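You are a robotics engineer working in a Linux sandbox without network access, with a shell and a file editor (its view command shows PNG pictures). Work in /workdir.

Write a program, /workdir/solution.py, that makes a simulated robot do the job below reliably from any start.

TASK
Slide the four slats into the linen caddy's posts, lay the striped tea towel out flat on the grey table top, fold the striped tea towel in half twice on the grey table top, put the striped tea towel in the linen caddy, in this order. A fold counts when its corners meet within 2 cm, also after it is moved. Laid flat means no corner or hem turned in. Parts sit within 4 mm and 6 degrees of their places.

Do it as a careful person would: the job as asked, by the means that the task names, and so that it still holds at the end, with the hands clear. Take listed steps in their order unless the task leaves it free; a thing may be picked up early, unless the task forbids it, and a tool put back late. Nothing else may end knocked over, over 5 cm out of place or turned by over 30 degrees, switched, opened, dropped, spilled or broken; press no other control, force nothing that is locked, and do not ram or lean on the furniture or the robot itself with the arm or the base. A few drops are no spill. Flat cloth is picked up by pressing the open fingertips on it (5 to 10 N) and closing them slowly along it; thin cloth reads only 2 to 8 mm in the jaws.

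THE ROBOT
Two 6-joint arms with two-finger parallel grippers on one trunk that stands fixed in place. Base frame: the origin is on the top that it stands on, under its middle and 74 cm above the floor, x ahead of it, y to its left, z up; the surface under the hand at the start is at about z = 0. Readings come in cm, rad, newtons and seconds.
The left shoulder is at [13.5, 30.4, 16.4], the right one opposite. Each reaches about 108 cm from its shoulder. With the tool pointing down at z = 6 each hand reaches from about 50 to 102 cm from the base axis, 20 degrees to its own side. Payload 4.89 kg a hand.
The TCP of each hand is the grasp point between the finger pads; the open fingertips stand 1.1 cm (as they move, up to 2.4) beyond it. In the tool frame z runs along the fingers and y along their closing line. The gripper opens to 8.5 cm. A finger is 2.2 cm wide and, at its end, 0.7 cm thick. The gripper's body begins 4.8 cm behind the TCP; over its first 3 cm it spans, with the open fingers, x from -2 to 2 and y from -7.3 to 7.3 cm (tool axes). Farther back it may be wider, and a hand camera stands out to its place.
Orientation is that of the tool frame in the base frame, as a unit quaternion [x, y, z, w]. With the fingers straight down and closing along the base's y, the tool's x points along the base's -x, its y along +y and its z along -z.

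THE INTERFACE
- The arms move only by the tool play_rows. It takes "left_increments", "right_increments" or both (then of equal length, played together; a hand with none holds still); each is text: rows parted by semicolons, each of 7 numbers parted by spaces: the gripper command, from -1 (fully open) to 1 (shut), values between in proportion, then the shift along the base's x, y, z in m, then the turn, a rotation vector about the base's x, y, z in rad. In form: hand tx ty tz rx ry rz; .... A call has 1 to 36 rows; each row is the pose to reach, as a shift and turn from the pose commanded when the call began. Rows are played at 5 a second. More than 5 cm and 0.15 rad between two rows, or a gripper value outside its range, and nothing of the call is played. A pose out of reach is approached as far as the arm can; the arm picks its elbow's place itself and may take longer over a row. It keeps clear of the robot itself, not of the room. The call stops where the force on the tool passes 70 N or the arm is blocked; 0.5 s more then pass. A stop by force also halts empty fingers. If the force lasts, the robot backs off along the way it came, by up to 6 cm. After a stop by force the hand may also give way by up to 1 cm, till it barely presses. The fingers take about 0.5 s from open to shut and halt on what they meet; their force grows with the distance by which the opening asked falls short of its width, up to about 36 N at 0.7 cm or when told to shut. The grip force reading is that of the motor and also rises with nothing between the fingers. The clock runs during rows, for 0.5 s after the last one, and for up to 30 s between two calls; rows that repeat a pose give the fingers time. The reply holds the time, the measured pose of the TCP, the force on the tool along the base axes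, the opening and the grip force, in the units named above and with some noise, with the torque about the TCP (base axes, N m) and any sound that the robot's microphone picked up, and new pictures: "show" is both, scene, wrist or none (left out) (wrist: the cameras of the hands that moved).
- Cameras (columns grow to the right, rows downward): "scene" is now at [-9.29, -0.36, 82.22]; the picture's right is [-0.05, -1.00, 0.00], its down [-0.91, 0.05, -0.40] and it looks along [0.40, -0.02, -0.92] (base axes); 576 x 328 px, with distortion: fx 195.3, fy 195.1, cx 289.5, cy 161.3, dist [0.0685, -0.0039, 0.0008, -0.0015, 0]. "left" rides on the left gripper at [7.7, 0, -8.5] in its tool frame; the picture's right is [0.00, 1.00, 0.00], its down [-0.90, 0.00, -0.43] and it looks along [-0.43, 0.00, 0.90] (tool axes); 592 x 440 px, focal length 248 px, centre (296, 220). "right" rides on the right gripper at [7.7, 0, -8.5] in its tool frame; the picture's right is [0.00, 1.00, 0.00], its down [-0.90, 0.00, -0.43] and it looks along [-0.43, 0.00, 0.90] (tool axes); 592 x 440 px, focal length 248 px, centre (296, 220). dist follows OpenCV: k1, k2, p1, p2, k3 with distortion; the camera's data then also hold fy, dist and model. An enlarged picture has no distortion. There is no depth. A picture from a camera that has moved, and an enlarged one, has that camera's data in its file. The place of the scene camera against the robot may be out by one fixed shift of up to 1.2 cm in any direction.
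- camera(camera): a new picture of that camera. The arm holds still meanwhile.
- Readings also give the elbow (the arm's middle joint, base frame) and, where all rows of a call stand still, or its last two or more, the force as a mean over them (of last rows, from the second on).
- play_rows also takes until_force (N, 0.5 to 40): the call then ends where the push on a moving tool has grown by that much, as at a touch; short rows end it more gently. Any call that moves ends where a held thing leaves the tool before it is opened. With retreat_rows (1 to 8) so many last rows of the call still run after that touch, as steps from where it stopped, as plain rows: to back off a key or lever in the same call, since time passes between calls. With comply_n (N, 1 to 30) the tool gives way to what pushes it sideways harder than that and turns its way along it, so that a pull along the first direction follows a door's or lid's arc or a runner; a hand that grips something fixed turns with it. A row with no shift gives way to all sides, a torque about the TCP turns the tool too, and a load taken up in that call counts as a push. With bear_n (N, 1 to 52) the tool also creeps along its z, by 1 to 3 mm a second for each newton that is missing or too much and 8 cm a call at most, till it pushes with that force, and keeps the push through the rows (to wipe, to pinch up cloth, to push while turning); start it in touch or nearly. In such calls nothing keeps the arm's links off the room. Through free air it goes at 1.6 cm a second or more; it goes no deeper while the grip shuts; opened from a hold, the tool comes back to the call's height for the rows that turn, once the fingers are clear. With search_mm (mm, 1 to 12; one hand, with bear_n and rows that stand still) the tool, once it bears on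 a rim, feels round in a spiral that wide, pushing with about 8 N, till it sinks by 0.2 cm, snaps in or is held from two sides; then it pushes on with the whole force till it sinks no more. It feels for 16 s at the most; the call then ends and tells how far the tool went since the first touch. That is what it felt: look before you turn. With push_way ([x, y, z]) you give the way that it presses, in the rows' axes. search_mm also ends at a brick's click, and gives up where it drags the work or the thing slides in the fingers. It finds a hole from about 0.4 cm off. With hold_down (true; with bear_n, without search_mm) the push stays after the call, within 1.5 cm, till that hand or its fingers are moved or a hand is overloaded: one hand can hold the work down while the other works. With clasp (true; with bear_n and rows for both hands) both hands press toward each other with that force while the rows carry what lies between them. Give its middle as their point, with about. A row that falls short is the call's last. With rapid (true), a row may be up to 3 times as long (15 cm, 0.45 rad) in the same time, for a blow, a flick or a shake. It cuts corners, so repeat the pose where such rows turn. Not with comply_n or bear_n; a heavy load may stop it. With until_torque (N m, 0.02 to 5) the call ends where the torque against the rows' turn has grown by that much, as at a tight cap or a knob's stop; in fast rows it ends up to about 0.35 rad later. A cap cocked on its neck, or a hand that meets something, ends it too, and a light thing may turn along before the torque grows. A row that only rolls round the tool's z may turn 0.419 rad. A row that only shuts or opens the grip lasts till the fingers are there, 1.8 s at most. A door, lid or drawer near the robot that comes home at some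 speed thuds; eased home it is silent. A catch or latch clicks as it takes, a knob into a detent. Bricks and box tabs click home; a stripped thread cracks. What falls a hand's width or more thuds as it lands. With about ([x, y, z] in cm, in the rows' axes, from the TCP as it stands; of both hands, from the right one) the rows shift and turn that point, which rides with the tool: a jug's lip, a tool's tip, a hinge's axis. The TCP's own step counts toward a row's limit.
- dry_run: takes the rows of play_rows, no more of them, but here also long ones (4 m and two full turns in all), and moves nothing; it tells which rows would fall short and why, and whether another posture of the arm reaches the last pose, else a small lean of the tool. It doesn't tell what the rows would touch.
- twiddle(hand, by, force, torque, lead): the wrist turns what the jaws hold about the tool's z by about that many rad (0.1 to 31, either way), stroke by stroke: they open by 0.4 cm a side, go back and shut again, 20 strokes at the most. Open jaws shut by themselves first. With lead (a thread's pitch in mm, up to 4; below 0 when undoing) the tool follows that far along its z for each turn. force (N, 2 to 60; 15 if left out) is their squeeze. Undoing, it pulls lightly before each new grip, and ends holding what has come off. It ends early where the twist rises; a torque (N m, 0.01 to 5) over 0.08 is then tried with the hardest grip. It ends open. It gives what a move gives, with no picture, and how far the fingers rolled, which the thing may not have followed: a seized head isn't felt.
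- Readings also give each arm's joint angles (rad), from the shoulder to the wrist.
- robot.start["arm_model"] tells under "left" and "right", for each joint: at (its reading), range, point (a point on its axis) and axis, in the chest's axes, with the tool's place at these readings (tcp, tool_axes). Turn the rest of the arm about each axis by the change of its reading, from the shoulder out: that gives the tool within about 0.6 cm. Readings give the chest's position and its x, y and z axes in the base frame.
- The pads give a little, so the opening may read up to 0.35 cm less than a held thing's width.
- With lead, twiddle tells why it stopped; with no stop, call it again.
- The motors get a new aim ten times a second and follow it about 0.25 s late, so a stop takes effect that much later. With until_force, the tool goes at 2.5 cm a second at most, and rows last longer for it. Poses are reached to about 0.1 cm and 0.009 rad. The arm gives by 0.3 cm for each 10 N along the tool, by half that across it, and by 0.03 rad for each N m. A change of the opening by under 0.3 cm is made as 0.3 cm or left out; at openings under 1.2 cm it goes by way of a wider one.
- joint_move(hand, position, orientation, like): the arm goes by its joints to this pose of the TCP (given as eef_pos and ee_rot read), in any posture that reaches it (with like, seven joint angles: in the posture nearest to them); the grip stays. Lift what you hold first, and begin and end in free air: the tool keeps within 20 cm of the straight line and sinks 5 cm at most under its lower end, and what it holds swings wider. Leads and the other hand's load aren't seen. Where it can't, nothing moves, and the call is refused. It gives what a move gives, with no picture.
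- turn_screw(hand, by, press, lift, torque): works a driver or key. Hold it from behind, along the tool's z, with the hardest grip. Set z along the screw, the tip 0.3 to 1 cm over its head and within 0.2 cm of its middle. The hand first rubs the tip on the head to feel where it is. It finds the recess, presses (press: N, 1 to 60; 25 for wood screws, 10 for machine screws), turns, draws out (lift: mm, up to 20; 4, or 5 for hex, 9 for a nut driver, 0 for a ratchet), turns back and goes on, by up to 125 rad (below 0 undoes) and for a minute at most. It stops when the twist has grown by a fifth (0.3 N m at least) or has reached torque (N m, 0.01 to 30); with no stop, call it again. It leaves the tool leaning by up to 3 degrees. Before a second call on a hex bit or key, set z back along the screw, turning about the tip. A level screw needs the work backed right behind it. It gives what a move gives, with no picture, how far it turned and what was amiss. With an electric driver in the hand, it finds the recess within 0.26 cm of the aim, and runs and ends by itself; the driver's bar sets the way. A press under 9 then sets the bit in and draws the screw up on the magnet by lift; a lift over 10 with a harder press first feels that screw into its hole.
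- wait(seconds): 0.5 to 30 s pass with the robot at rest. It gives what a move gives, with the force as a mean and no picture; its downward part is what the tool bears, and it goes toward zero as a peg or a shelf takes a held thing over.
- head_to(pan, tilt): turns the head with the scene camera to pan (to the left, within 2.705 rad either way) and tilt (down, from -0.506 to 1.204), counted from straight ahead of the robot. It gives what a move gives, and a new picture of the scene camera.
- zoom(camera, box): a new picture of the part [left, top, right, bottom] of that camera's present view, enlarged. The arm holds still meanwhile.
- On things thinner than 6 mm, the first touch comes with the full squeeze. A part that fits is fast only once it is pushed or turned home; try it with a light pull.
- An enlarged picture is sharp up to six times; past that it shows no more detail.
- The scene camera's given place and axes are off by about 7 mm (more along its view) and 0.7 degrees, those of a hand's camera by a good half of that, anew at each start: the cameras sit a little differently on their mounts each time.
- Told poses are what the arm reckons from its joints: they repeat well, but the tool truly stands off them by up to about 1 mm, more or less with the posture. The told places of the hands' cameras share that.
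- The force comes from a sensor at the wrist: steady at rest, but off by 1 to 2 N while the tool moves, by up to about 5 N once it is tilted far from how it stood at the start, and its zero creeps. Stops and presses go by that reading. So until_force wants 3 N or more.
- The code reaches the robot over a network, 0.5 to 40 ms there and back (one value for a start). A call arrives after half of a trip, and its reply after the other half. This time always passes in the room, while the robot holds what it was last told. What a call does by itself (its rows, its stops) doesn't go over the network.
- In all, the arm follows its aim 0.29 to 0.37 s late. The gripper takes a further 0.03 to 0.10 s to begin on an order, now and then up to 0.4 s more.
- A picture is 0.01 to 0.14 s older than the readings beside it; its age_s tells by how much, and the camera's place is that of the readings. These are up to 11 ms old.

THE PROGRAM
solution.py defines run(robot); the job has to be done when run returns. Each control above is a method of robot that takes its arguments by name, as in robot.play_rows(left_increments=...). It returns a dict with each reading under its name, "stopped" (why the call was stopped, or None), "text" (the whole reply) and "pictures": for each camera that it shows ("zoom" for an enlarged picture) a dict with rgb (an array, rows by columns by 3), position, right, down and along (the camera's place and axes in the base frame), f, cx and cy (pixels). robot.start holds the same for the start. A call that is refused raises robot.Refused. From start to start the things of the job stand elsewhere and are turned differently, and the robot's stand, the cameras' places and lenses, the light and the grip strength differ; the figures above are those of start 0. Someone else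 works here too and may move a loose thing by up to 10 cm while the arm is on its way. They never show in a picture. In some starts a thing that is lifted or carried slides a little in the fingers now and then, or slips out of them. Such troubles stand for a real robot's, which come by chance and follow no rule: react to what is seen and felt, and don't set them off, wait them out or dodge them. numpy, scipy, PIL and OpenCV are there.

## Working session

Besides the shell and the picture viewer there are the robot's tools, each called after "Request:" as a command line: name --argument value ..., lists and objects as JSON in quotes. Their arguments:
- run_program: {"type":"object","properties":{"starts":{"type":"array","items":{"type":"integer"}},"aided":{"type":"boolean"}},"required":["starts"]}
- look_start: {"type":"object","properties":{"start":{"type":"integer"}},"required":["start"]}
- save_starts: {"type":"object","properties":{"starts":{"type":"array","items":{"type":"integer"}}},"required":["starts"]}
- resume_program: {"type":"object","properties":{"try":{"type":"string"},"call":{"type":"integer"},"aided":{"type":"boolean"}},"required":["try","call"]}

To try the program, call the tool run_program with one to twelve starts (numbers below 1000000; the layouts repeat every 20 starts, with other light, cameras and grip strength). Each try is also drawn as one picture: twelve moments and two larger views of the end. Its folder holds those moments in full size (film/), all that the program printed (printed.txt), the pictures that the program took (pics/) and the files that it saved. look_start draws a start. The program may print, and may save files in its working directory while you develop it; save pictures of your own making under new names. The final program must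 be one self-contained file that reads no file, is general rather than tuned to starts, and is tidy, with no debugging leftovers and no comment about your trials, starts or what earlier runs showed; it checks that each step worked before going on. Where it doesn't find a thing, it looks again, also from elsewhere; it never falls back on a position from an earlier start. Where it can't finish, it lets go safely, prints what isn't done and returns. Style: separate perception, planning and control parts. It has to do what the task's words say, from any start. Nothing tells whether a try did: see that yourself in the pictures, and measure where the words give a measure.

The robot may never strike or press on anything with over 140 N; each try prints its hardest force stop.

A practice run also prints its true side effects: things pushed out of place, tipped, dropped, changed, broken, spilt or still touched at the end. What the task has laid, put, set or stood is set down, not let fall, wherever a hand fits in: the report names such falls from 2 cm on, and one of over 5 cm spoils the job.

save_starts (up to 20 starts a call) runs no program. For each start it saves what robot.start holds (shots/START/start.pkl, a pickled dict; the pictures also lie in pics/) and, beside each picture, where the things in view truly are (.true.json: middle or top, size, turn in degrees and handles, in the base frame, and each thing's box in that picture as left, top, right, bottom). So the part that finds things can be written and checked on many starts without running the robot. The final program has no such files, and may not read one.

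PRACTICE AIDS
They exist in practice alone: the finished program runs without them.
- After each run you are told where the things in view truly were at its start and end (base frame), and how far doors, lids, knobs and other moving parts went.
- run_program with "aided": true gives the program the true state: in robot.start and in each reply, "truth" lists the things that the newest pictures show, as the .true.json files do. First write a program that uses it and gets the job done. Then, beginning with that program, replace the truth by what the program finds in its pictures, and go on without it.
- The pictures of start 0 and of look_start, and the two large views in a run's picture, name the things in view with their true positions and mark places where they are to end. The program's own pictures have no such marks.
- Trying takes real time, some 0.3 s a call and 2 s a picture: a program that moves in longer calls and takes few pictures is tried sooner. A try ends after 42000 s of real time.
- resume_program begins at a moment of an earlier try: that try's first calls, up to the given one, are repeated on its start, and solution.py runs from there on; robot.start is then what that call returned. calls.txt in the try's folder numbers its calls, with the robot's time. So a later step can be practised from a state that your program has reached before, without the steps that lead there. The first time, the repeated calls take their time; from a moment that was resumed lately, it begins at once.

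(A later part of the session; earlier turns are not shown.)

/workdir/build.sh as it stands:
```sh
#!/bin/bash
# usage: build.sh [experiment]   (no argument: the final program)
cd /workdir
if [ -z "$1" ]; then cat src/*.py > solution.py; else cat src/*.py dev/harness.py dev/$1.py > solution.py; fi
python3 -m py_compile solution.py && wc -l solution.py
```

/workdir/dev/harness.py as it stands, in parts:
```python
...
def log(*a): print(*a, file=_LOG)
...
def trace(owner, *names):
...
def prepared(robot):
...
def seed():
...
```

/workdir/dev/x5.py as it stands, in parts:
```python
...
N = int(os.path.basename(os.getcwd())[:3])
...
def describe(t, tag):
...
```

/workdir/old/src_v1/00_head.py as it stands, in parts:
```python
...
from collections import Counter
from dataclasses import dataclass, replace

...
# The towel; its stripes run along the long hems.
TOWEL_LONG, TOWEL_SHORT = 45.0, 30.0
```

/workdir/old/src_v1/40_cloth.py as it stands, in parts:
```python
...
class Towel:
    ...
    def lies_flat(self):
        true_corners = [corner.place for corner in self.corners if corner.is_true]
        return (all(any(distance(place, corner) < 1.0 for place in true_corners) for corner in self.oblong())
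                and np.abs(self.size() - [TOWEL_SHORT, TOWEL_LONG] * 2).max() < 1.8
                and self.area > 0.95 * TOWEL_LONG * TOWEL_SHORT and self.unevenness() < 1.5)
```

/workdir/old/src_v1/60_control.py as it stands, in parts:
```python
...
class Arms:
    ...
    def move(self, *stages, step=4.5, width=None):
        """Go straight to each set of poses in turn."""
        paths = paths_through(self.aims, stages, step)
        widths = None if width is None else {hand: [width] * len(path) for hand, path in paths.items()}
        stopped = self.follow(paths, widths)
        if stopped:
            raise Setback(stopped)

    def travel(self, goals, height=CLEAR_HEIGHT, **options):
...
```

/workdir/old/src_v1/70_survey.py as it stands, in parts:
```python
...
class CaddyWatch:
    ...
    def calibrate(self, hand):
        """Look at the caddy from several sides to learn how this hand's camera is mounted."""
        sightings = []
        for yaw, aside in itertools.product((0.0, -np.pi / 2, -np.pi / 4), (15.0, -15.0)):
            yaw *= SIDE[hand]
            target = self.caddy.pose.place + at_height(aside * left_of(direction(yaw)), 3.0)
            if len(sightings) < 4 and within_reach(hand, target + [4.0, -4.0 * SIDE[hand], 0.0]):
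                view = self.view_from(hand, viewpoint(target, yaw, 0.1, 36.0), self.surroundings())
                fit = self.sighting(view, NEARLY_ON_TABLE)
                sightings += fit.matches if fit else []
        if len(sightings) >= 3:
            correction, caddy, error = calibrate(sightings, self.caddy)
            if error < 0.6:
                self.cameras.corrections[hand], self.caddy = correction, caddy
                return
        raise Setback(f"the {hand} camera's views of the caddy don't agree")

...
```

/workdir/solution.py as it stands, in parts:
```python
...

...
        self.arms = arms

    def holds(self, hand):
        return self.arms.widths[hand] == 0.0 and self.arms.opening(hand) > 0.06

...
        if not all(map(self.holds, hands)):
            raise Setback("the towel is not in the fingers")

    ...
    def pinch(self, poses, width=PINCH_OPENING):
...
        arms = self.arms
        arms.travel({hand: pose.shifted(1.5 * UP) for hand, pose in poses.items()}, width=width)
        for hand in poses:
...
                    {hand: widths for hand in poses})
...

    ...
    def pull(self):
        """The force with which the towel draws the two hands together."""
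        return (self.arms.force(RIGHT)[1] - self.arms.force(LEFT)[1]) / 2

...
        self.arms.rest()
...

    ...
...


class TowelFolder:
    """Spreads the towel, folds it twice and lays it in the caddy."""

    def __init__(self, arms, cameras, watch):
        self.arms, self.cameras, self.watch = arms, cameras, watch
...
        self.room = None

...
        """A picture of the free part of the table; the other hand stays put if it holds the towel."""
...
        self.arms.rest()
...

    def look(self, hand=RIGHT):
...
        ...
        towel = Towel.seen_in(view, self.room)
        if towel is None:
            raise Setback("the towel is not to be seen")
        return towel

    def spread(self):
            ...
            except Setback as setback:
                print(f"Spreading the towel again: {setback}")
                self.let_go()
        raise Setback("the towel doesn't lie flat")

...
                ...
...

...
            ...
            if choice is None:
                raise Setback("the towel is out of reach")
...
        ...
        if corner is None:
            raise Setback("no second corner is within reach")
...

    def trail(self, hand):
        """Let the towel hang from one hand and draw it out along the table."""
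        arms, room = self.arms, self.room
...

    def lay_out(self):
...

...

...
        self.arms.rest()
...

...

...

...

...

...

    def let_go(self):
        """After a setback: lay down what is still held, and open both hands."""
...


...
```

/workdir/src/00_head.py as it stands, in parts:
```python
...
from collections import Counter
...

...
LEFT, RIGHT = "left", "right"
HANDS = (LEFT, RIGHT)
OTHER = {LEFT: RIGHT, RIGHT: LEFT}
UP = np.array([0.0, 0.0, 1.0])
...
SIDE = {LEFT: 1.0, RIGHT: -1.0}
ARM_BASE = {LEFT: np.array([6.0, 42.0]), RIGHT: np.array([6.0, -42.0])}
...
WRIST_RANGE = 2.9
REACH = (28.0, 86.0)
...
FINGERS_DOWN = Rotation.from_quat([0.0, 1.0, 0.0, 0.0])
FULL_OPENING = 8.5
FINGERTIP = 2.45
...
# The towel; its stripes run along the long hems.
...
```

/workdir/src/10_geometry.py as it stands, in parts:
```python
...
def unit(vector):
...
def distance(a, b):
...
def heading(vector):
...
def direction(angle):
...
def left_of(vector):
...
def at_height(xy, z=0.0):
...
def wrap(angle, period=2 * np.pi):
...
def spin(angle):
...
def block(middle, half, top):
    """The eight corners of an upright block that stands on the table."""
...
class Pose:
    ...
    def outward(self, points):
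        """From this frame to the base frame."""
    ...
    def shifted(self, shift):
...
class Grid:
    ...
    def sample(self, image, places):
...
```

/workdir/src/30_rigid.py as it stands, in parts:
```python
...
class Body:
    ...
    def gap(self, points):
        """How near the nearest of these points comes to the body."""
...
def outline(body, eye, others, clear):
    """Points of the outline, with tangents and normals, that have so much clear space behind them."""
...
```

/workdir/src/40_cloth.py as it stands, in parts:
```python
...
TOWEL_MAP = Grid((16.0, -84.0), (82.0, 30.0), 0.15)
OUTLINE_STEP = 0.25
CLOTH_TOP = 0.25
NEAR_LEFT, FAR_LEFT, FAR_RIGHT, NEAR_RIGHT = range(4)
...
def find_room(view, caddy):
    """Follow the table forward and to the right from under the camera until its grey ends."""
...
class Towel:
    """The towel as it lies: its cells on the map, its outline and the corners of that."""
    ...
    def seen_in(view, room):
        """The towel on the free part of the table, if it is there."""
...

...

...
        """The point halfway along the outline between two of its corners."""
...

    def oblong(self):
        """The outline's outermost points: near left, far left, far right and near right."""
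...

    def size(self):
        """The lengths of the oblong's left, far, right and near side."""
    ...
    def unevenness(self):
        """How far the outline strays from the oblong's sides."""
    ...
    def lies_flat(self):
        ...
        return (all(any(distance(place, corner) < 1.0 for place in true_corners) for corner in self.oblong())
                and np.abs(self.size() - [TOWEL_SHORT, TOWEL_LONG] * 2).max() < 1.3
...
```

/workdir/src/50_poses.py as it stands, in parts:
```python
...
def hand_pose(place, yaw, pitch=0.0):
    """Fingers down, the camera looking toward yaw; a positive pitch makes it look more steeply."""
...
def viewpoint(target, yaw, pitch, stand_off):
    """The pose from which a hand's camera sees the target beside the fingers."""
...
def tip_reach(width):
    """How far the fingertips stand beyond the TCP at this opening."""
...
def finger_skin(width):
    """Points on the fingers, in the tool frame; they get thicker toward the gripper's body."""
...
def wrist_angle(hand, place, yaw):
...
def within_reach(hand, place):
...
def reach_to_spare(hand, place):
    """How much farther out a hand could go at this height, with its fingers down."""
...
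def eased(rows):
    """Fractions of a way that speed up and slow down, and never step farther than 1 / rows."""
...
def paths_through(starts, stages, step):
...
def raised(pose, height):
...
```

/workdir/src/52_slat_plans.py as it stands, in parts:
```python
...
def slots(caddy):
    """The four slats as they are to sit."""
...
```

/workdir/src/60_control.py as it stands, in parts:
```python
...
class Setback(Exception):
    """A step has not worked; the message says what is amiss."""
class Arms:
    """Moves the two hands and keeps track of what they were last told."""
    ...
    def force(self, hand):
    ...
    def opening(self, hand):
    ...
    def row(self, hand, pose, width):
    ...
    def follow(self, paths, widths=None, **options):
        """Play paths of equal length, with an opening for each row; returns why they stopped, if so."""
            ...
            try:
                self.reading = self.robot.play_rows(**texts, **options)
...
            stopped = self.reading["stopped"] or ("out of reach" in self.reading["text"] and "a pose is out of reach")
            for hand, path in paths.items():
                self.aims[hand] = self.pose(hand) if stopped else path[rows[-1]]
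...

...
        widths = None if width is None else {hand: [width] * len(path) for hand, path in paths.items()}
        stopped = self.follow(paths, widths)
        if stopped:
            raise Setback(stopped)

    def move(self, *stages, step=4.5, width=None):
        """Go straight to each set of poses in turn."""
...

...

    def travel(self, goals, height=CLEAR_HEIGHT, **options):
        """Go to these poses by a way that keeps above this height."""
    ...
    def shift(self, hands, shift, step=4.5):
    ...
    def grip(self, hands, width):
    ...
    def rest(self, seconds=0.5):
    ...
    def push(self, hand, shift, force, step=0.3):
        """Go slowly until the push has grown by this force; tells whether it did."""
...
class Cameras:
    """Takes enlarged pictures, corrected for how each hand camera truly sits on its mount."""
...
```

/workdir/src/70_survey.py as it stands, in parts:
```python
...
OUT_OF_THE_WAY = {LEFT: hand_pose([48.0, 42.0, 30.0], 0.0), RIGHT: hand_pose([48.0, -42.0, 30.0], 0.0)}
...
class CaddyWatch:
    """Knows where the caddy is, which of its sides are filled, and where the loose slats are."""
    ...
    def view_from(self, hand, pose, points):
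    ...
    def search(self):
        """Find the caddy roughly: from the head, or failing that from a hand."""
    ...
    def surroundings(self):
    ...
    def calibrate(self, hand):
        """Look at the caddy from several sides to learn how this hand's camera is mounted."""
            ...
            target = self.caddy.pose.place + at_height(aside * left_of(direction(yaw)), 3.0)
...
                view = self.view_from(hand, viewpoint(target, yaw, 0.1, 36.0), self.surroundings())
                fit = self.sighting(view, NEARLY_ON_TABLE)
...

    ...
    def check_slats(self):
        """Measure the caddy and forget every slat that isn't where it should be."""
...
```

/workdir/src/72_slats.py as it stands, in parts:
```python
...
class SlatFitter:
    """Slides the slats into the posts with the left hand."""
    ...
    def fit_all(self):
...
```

View /workdir/v/a.png

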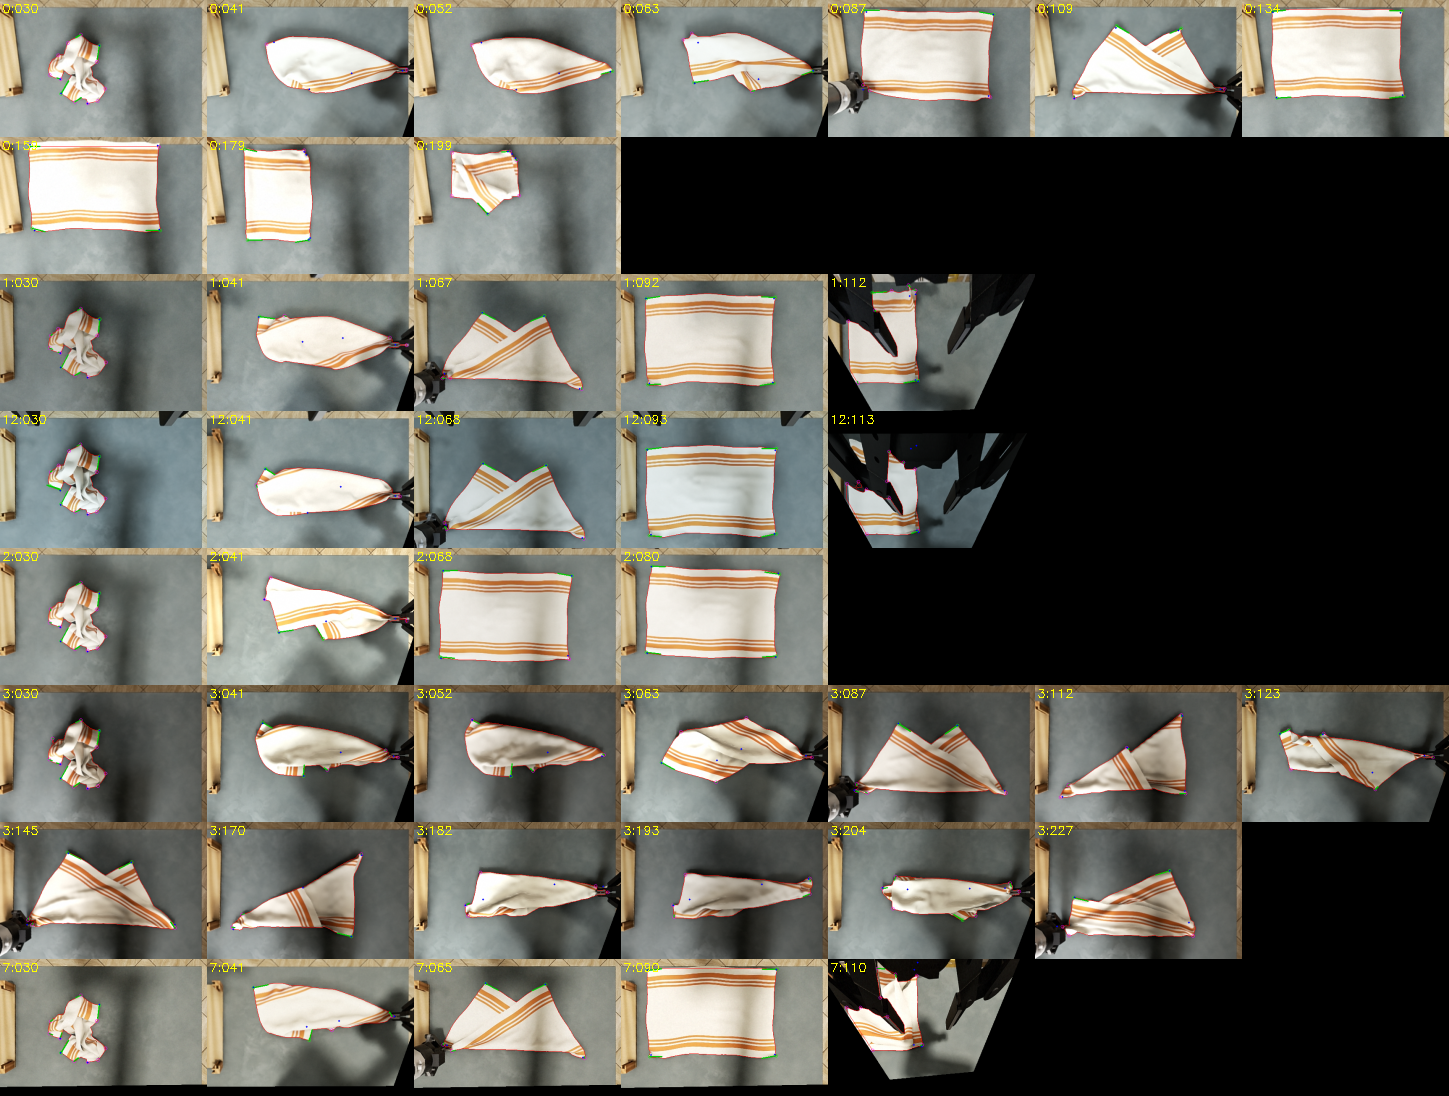

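```bash
cd /workdir; mkdir -p old; cp -r src old/src_v1; python3 - <<'E'
import re
def sub(f,a,b,n=1):
    s=open(f).read(); assert a in s,(f,a); open(f,'w').write(s.replace(a,b) if n==0 else s.replace(a,b,n))
sub('src/00_head.py','from dataclasses import dataclass, replace','from dataclasses import astuple, dataclass, replace')
sub('src/00_head.py','TOWEL_LONG, TOWEL_SHORT = 45.0, 30.0','TOWEL_LONG, TOWEL_SHORT = 46.0, 30.8')
sub('src/40_cloth.py','''.max() < 1.8
                and self.area > 0.95 * TOWEL_LONG * TOWEL_SHORT and self.unevenness() < 1.5)
''','''.max() < 1.3
                and self.area > 0.96 * TOWEL_LONG * TOWEL_SHORT and self.unevenness() < 1.9)
''')
sub('src/40_cloth.py','''    def oblong(self):''','''    def hem_shows(self, start, end):
        """Whether a stripe lies open beside most of this line."""
        across = np.arange(-4.5, 4.5, 0.3)[:, None] * left_of(unit(end - start))
        lines = np.linspace(start, end, 24)[3:-3, None] + across
        return (TOWEL_MAP.sample(self.stripes, lines) > 0.5).any(axis=1).mean() > 0.8

    def halfway(self, start, end):
        """The point halfway along the outline between two of its corners."""
        first, last = (np.argmin(np.linalg.norm(self.outline - corner, axis=1)) for corner in (start, end))
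        return self.outline[int(round(first + wrap(last - first, len(self.outline)) / 2)) % len(self.outline)]

    def oblong(self):''')
sub('src/60_control.py','''            self.reading = self.robot.play_rows(**texts, **options)
''','''            try:
                self.reading = self.robot.play_rows(**texts, **options)
            except self.robot.Refused as refusal:
                raise Setback(f"a move was refused: {refusal}") from refusal
''')
sub('src/60_control.py','''        paths = paths_through(self.aims, stages, step)
        widths = None if width is None else {hand: [width] * len(path) for hand, path in paths.items()}
        stopped = self.follow(paths, widths)
        if stopped:
            raise Setback(stopped)
''','''        self.complete(paths_through(self.aims, stages, step), width)

    def lead(self, *stances, step=2.5, width=None):
        """Take up each of these stances in turn."""
        self.complete(stance_paths([stances[0].of(self.aims), *stances], step), width)
''')
sub('src/60_control.py','''    def move(self, *stages''','''    def complete(self, paths, width):
        widths = None if width is None else {hand: [width] * len(path) for hand, path in paths.items()}
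        stopped = self.follow(paths, widths)
        if stopped:
            raise Setback(stopped)

    def move(self, *stages''')
sub('src/70_survey.py','''            if len(sightings) < 4 and within_reach(hand, target + [4.0, -4.0 * SIDE[hand], 0.0]):
''','''            if (len(sightings) < 4 and within_reach(hand, target + [4.0, -4.0 * SIDE[hand], 0.0])
                    and distance(target[:2], OUT_OF_THE_WAY[OTHER[hand]].place[:2]) > 17.0):
''')
E
cat > src/54_towel_plans.py <<'E'


# ======================================================================================
# Planning: the towel
# ======================================================================================

PINCH_OPENING = 3.6
PINCH_DEPTH = 1.2
PINCH_ASIDE = 1.3
PINCH_RADIUS = 31.0
CREASE_OPENING = 4.6
CREASE_ASIDE = 2.2
HANDS_APART = 17.0
CADDY_BERTH = 4.0


def tip_pose(place, height, yaw):
    """Fingers down, with their tips so high over this place."""
    return hand_pose(at_height(place, height + FINGERTIP), yaw)


def hand_yaw(pose):
    return wrap(pose.yaw + np.pi)


@dataclass(frozen=True)
class Rail:
    """A stance of both hands: side by side round a point at their tips' height, with their cameras outside."""
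    x: float
    y: float
    z: float
    span: float
    turn: float = 0.0

    @staticmethod
    def of(poses):
        left, right = (poses[hand].place - FINGERTIP * UP for hand in HANDS)
        return Rail(*(left + right) / 2, distance(left, right), wrap(heading(left - right) - np.pi / 2))

    def poses(self):
        half = self.span / 2 * left_of(direction(self.turn))
        return {hand: tip_pose((self.x, self.y) + SIDE[hand] * half, self.z, self.turn - SIDE[hand] * np.pi / 2)
                for hand in HANDS}


@dataclass(frozen=True)
class Hold:
    """A stance of the right hand: the place of its tips, and how far the fingers point left instead of down."""
    x: float
    y: float
    z: float
    tilt: float = 0.0
    yaw: float = 0.0

    @staticmethod
    def of(poses):
        yaw, _, tilt = (poses[RIGHT].turn * FINGERS_DOWN.inv()).as_euler("ZYX")
        return Hold(*poses[RIGHT].outward(FINGERTIP * UP), tilt, yaw)

    def poses(self):
        turn = Rotation.from_euler("ZX", [self.yaw, self.tilt]) * FINGERS_DOWN
        return {RIGHT: Pose((self.x, self.y, self.z) - turn.apply(FINGERTIP * UP), turn)}


def stance_paths(stances, step):
    """Paths from stance to stance, going at most so many cm in a row."""
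    def between(first, last, parts):
        return [type(first)(*(1 - part) * np.array(astuple(first)) + part * np.array(astuple(last))).poses()
                for part in parts]

    stages = []
    for first, last in zip(stances, stances[1:]):
        rough = between(first, last, np.linspace(0.0, 1.0, 7))
        stride = max(max(distance(a[hand].place, b[hand].place), 32 * (a[hand].turn * b[hand].turn.inv()).magnitude())
                     for a, b in zip(rough, rough[1:]) for hand in a)
        stages += between(first, last, eased(6 * stride / step))
    return {hand: [stage[hand] for stage in stages] for hand in stages[0]}


def corner_pinch(hand, corner, deeper=0.0):
    """A true corner is taken by its hem; any other is squeezed from both sides."""
    if corner.is_true:
        across = left_of(corner.hem) * np.sign(left_of(corner.hem) @ corner.edge)
        place, yaw = corner.place + PINCH_ASIDE * corner.hem + PINCH_DEPTH * across, heading(corner.hem)
    else:
        place, yaw = corner.place + 2.0 * corner.inward, heading(corner.inward)
    twist = wrist_angle(hand, place, yaw)
    yaw += np.clip(twist, 0.1 - WRIST_RANGE, WRIST_RANGE - 0.1) - twist
    return tip_pose(place + deeper * corner.inward, 0.0, yaw)


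def can_pinch(hand, corner, room):
    pose = corner_pinch(hand, corner)
    fingers = pose.outward(finger_skin(CREASE_OPENING))
    return (PINCH_RADIUS - 1.0 < distance(pose.place[:2], ARM_BASE[hand]) < REACH[1]
            and pose.place[0] < room.far - 0.5 and pose.place[1] > room.right + 0.5
            and min(wall.gap(fingers) for wall in [room.caddy, *slots(room.caddy)]) > 0.2)


def leads_to(corner, place):
    """Whether this is a true corner whose hem may well end at that place."""
    way = place[:2] - corner.place
    return corner.is_true and corner.hem @ unit(way) > 0.8 and -8.0 < np.linalg.norm(way) - TOWEL_LONG < 1.5


def hem_ends(towel, room):
    """The two ends of a hem that lies open, one for each hand; clear corners and the nearer hem are best."""
    pairs = [{LEFT: left, RIGHT: right} for left, right in itertools.permutations(towel.corners, 2)
             if left.place[1] > right.place[1] and (leads_to(left, right.place) or leads_to(right, left.place))
             and towel.hem_shows(left.place, right.place)
             and can_pinch(LEFT, left, room) and can_pinch(RIGHT, right, room)]
    return max(pairs, default=None,
               key=lambda pair: (pair[LEFT].is_true and pair[RIGHT].is_true, -pair[LEFT].place[0]))


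def first_hold(towel, room):
    """The hand and the corner by which a crumpled towel is taken up."""
    choices = [(hand, corner) for hand in HANDS for corner in towel.corners if can_pinch(hand, corner, room)]
    return max(choices, key=lambda choice: (choice[0] == RIGHT, choice[1].score + choice[1].freedom), default=None)


def second_hold(towel, room, hand, held):
    """The corner for the free hand: the other end of the held hem, or else the farthest one."""
    choices = [corner for corner in towel.corners
               if SIDE[hand] * (corner.place[1] - held[1]) > HANDS_APART and can_pinch(hand, corner, room)]
    return max(choices, default=None,
               key=lambda corner: (leads_to(corner, held), distance(corner.place, held[:2]) + 8.0 * corner.is_true))


def hanging_rail(room, span, height):
    """Where the towel hangs free beyond the table's far edge, as far as the left arm reaches."""
    rail = Rail(room.far + 3.0, room.left - CADDY_BERTH - max(span + 2 * PINCH_ASIDE, TOWEL_LONG) / 2, height, span)
    while reach_to_spare(LEFT, rail.poses()[LEFT].place) < 0.0 and rail.x > room.far - 10.0:
        rail = replace(rail, x=rail.x - 0.5)
    return rail


def spreading_rail(room, span):
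    """Where the held hem is laid, so that the towel lies on the table and the right hand can pinch it again."""
    rail = replace(hanging_rail(room, span, 0.5), x=room.far - TOWEL_SHORT + (4.0 if span > TOWEL_LONG else -0.5))
    while (distance(rail.poses()[RIGHT].place[:2], ARM_BASE[RIGHT]) < PINCH_RADIUS + 0.5
           and rail.y - span / 2 > room.right + 5.0):
        rail = replace(rail, y=rail.y - 0.5)
    return rail


def crease_rail(towel):
    """The pinches on the line that halves the flat towel lengthwise."""
    corners = towel.oblong()
    left, right = towel.halfway(*corners[[NEAR_LEFT, FAR_LEFT]]), towel.halfway(*corners[[NEAR_RIGHT, FAR_RIGHT]])
    return Rail(*(left + right) / 2, 0.0, distance(left, right) - 2 * CREASE_ASIDE, heading(left - right) - np.pi / 2)
E
sed -i 's/^CLOTH_TOP = 0.25$/CLOTH_TOP = 0.25\nNEAR_LEFT, FAR_LEFT, FAR_RIGHT, NEAR_RIGHT = range(4)/' src/40_cloth.py
cat > src/74_towel.py <<'E'


# ======================================================================================
# The job: the towel
# ======================================================================================

TUNE = dict(aside=6.0, overhang=2.4, level=1.3, stow_z=3.0)


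class ClothHands:
    """The ways in which the hands take hold of cloth, move it and let it go."""

    def __init__(self, arms):
        self.arms = arms

    def holds(self, hand):
        return self.arms.widths[hand] == 0.0 and self.arms.opening(hand) > 0.06

    def check(self, hands):
        if not all(map(self.holds, hands)):
            raise Setback("the towel is not in the fingers")

    def touch(self, hand):
        free = self.arms.force(hand)[2]
        for _ in range(3):
            self.arms.push(hand, -3.0 * UP, 4.0)
            if self.arms.force(hand)[2] > free + 0.9:
                return

    def pinch(self, poses, width=PINCH_OPENING):
        """Press the open fingertips on the cloth and close them along it; tells whether they hold it."""
        arms = self.arms
        arms.travel({hand: pose.shifted(1.5 * UP) for hand, pose in poses.items()}, width=width)
        for hand in poses:
            self.touch(hand)
        widths = np.r_[np.arange(width, 2.6, -0.45), 2.1, 1.4, 0.0]
        rises = [tip_reach(each) - tip_reach(width) - 0.2 + 0.02 * (k % 2) for k, each in enumerate(widths)]
        arms.follow({hand: [arms.aims[hand].shifted(rise * UP) for rise in rises] for hand in poses},
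                    {hand: widths for hand in poses})
        arms.shift(poses, 2.0 * UP)
        return all(map(self.holds, poses))

    def carry(self, *stances, step=2.5):
        self.arms.lead(*stances, step=step)
        self.check(stances[0].poses())

    def pull(self):
        """The force with which the towel draws the two hands together."""
        return (self.arms.force(RIGHT)[1] - self.arms.force(LEFT)[1]) / 2

    def tighten(self, step):
        """Draw the hands apart until the cloth between them is taut; returns their span."""
        self.arms.rest()
        slack, rail = self.pull(), Rail.of(self.arms.aims)
        while rail.span < 51.0 and self.pull() < slack + 1.3:
            rail = replace(rail, span=rail.span + step)
            self.carry(rail)
        return rail.span

    def shake(self, hands):
        swings = 4.8 * np.sin(np.arange(1, 13) * np.pi / 2)
        self.arms.follow({hand: [self.arms.aims[hand].shifted([swing, 0.0, 0.0]) for swing in swings] for hand in hands})
        self.arms.rest(1.5)
        self.check(hands)

    def stroke_off(self, width, length):
        """Open both hands, and stroke the cloth that was in them flat toward the robot."""
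        self.arms.grip(HANDS, width)
        low = {hand: self.arms.aims[hand].shifted([-length, 0.0, 0.2]) for hand in HANDS}
        self.arms.move(low, {hand: pose.shifted(3.0 * UP) for hand, pose in low.items()}, step=1.5)


class TowelFolder:
    """Spreads the towel, folds it twice and lays it in the caddy."""

    def __init__(self, arms, cameras, watch):
        self.arms, self.cameras, self.watch = arms, cameras, watch
        self.hands = ClothHands(arms)
        self.room = None

    def overview(self, hand, y):
        """A picture of the free part of the table; the other hand stays put if it holds the towel."""
        idle = {other: OUT_OF_THE_WAY[other] for other in HANDS if not self.hands.holds(other)}
        self.arms.travel(idle | {hand: viewpoint([43.0, y, 0.0], 0.0, 0.15, 54.0)}, width=FULL_OPENING)
        self.arms.rest()
        return self.cameras.look(hand, block((47.0, self.watch.caddy.pose.place[1] - 46.0), (28.0, 42.0), 0.0))

    def look(self, hand=RIGHT):
        view = self.overview(hand, self.watch.caddy.pose.place[1] - (41.0 if hand == RIGHT else 21.0))
        self.room = self.room or find_room(view, self.watch.caddy)
        towel = Towel.seen_in(view, self.room)
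        if towel is None:
            raise Setback("the towel is not to be seen")
        return towel

    def spread(self):
        for _ in range(10):
            towel = self.look()
            if towel.lies_flat():
                return towel
            try:
                ends = hem_ends(towel, self.room)
                if not ends or not self.hands.pinch({hand: corner_pinch(hand, ends[hand]) for hand in HANDS}):
                    self.take_up(towel)
                self.lay_out()
            except Setback as setback:
                print(f"Spreading the towel again: {setback}")
                self.let_go()
        raise Setback("the towel doesn't lie flat")

    def take_corner(self, hand, corner):
        if not (self.hands.pinch({hand: corner_pinch(hand, corner)})
                or self.hands.pinch({hand: corner_pinch(hand, corner, 1.2)}, CREASE_OPENING)):
            raise Setback("the fingers don't get hold of the towel")

    def take_up(self, towel):
        """Draw the towel out by one corner, so that the other hand finds a second one."""
        holder = next(filter(self.hands.holds, HANDS), None)
        if holder is None:
            choice = first_hold(towel, self.room)
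            if choice is None:
                raise Setback("the towel is out of reach")
            holder = choice[0]
            self.arms.travel(OUT_OF_THE_WAY)
            self.take_corner(*choice)
        self.trail(holder)
        corner = second_hold(self.look(OTHER[holder]), self.room, OTHER[holder], self.arms.aims[holder].place)
        if corner is None:
            raise Setback("no second corner is within reach")
        self.take_corner(OTHER[holder], corner)

    def trail(self, hand):
        """Let the towel hang from one hand and draw it out along the table."""
        arms, room = self.arms, self.room
        start, end = np.array([44.0, room.left - 6.0]), np.array([44.0, max(room.right + 4.0, room.left - 60.0)])
        while not within_reach(hand, end):
            end[1] += 1.0
        arms.travel({OTHER[hand]: OUT_OF_THE_WAY[OTHER[hand]]})
        arms.move({hand: raised(arms.aims[hand], 22.0)}, {hand: tip_pose(start, 55.0, np.pi / 2)})
        self.hands.shake([hand])
        arms.move({hand: tip_pose(end, 0.6, np.pi / 2)}, step=3.5)

    def lay_out(self):
        """Stretch the towel between the hands and draw it over the far edge onto the table."""
        arms, hands = self.arms, self.hands
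        aloft = replace(hanging_rail(self.room, Rail.of(arms.aims).span - 1.0, 36.0), x=48.0)
        arms.move({hand: raised(arms.aims[hand], 18.0) for hand in HANDS}, aloft.poses(), step=3.5)
        span = hands.tighten(0.8)
        hands.carry(replace(aloft, span=span - 0.8))
        hands.shake(HANDS)
        beyond = hanging_rail(self.room, span - 0.4, 31.0)
        hands.carry(beyond, step=3.0)
        arms.rest()
        hands.carry(replace(beyond, x=beyond.x - 2.0, z=18.0), spreading_rail(self.room, beyond.span))
        hands.stroke_off(PINCH_OPENING, 4.0)

    def fold_lengthwise(self, towel):
        """Lift the towel by its middle line and lay it down with its right end over the table's right edge."""
        arms, hands, room = self.arms, self.hands, self.room
        crease = crease_rail(towel)
        hands.pinch(crease.poses(), CREASE_OPENING)
        hands.check(HANDS)
        hands.carry(replace(crease, z=18.0, span=crease.span - 0.4))
        beyond = hanging_rail(room, hands.tighten(0.4), 18.0)
        hands.carry(beyond)
        arms.rest()
        laid = Rail(room.far - 25.0, room.right - TUNE['overhang'] + TOWEL_LONG / 2 + 0.2, 0.6, beyond.span)
        hands.carry(replace(beyond, x=beyond.x - 2.0, z=6.0), replace(beyond, x=room.far - 10.0, z=2.0),
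                    replace(laid, x=laid.x + 5.0, z=1.0), laid, step=2.0)
        hands.stroke_off(3.0, 5.0)
        return self.look()

    def corner_at_edge(self, x):
        """The corners that hang over the table's right edge at about this x, as the right hand sees them."""
        self.arms.rest()
        view = self.cameras.look(RIGHT, block((x - 6.0, self.room.right + 2.0), (13.0, 10.0), 0.0))
        return overhanging_corner(view, self.room, x)

    def take_overhang(self, x):
        """Take the overhanging end by its faces; returns how deep it is in the jaws."""
        arms, edge = self.arms, self.room.right
        arms.travel({RIGHT: viewpoint([x - 5.0, edge - 5.0, 0.0], 0.0, 0.0, 32.0)}, width=4.5)
        corner = self.corner_at_edge(x)
        hold = Hold(corner[0] - TUNE['aside'], edge - 0.1, 0.3, TUNE['level'])
        arms.lead(replace(hold, y=edge - 6.0, z=4.0), replace(hold, y=edge - 5.0, z=-0.3), step=3.5)
        arms.lead(hold, step=1.5)
        arms.grip([RIGHT], 0.0)
        self.hands.check([RIGHT])
        return hold, hold.y - corner[1]

    def fold_across(self, strip):
        """Draw the strip in so that its other end overhangs, and turn the held end over onto that."""
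        arms, hands, edge = self.arms, self.hands, self.room.right
        hold, depth = self.take_overhang(strip.oblong()[FAR_RIGHT][0])
        x, drawn = hold.x, edge + TOWEL_LONG - depth - TUNE['overhang'] - 0.8
        hands.carry(Hold(x, edge + 4.0, 12.0, 0.6), Hold(x, edge + 10.0, 44.0), Hold(x, edge - 3.0, 45.0), step=3.0)
        arms.rest()
        hands.carry(Hold(x, edge - 1.0, 30.0), Hold(x, edge + 18.0, 16.0, -0.7), Hold(x, drawn, 4.0, -0.8))
        hands.carry(Hold(x, edge + 21.0, 17.0, 0.1), Hold(x, edge + 9.0, 14.0, 0.4), step=2.0)
        corner = self.corner_at_edge(x + TUNE['aside'])
        laid = Hold(corner[0] - TUNE['aside'], corner[1] + depth, 1.8, TUNE['level'])
        hands.carry(replace(laid, y=laid.y + 2.0, z=5.0, tilt=1.0), laid, step=2.0)
        arms.grip([RIGHT], 1.6)
        arms.lead(replace(laid, y=corner[1] - 2.0, z=2.2), step=1.0)
        return corner

    def stow(self, corner):
        """Carry the folded towel by its open end and draw it over the caddy's far wall onto its floor."""
        arms, hands, edge = self.arms, self.hands, self.room.right
        hold, _ = self.take_overhang(corner[0])
        hands.carry(Hold(hold.x, edge + 4.0, 10.0, 0.6), Hold(hold.x, edge + 14.0, 29.0))
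        caddy = self.watch.caddy.pose
        yaw = wrap(caddy.yaw, np.pi)

        def over(along, height, tilt=0.0):
            place = caddy.place + spin(yaw).apply([along, TUNE['aside'] - TOWEL_SHORT / 4, height])
            return Hold(*place, tilt, yaw - np.pi / 2)

        hands.carry(over(17.0, 29.0), step=3.0)
        hands.carry(over(16.0, 16.0), over(3.0, 8.0, 0.5), over(-5.0, 5.0, 0.3), over(-9.2, TUNE['stow_z']), step=1.8)
        arms.grip([RIGHT], 1.6)
        arms.shift([RIGHT], 8.0 * UP, step=1.5)

    def let_go(self):
        """After a setback: lay down what is still held, and open both hands."""
        arms, holds = self.arms, self.hands.holds
        for hand in sorted(HANDS, key=holds):
            if holds(hand) and not holds(OTHER[hand]) and arms.aims[hand].place[2] > FINGERTIP + 3.0:
                self.trail(hand)
            arms.grip([hand], PINCH_OPENING)
            arms.travel({hand: OUT_OF_THE_WAY[hand]})
E
cat > dev/t0.py.tmp <<'E'
E
rm dev/t0.py.tmp
cat > dev/common.py <<'E'
SHOW_TOWEL = True
N = int(os.path.basename(os.getcwd())[:3])
trace(None, 'find_room', 'hem_ends', 'first_hold', 'second_hold', 'overhanging_corner'); trace(ClothHands, 'tighten', 'pinch')
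def describe(t, tag):
    log('TOWEL', tag, 'area %.2f' % (t.area / TOWEL_LONG / TOWEL_SHORT), 'size', t.size(), 'uneven %.1f' % t.unevenness(), 'oblong', t.oblong().round(1).tolist(), [(c.place.round(1).tolist(), round(float(c.score), 2)) for c in t.corners if c.score > 0.3]); return t
_look = TowelFolder.look
TowelFolder.look = lambda self, *a: describe(_look(self, *a), '')
def true_corners(robot):
    return np.array([t['own_corners'] for t in robot.truth if 'own_corners' in t][0])
def true_edge_corner(view, room, x):
    c = true_corners(SPY[0]); c = c[(c[:, 1] < room.right + 2) & (c[:, 2] < 4)]
    if not len(c): raise Setback('no corner at the edge')
    c[:, 1] = room.right - np.sign(room.right - c[:, 1]) * np.hypot(room.right - c[:, 1], 1.1 * np.minimum(c[:, 2] - 0.1, 0))
    log('TEST edge', c.mean(axis=0)); return c.mean(axis=0)[:2]
SPY = []
def run(robot):
    try: go(robot)
    except Setback as e: print('FAILED', e)
def begin(robot):
    robot = prepared(robot); SPY.append(robot); arms = Arms(robot); cams = Cameras(robot, arms); watch = CaddyWatch(arms, cams)
    return arms, cams, watch, TowelFolder(arms, cams, watch)
def stage(name): log('STAGE', name, SPY[0].n)
E
cat dev/common.py > dev/x5.py; cat >> dev/x5.py <<'E'
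overhanging_corner = true_edge_corner
def go(robot):
    arms, cams, watch, f = begin(robot)
    TUNE['aside'] = [5.0, 6.0, 7.0][seed() % 3]; log(TUNE)
    arms.grip(HANDS, 2.2)
    watch.search(); watch.calibrate(LEFT); watch.calibrate(RIGHT)
    for h in HANDS: log('CORR', h, *cams.corrections[h])
    SlatFitter(arms, cams, watch).fit_all(); log('CADDY', *watch.caddy.pose.place, watch.caddy.pose.yaw); stage('slats')
    t = f.spread(); stage('flat')
    t = f.fold_lengthwise(t); stage('fold1')
    c = f.fold_across(t); f.look(); stage('fold2')
    f.stow(c); watch.view_from(RIGHT, viewpoint(watch.caddy.pose.place, 0.0, 0.1, 42.0), watch.surroundings()); stage('stowed')
    watch.check_slats(); print('filled', watch.filled)
E
./build.sh x5
```

```text
1813 solution.py
```

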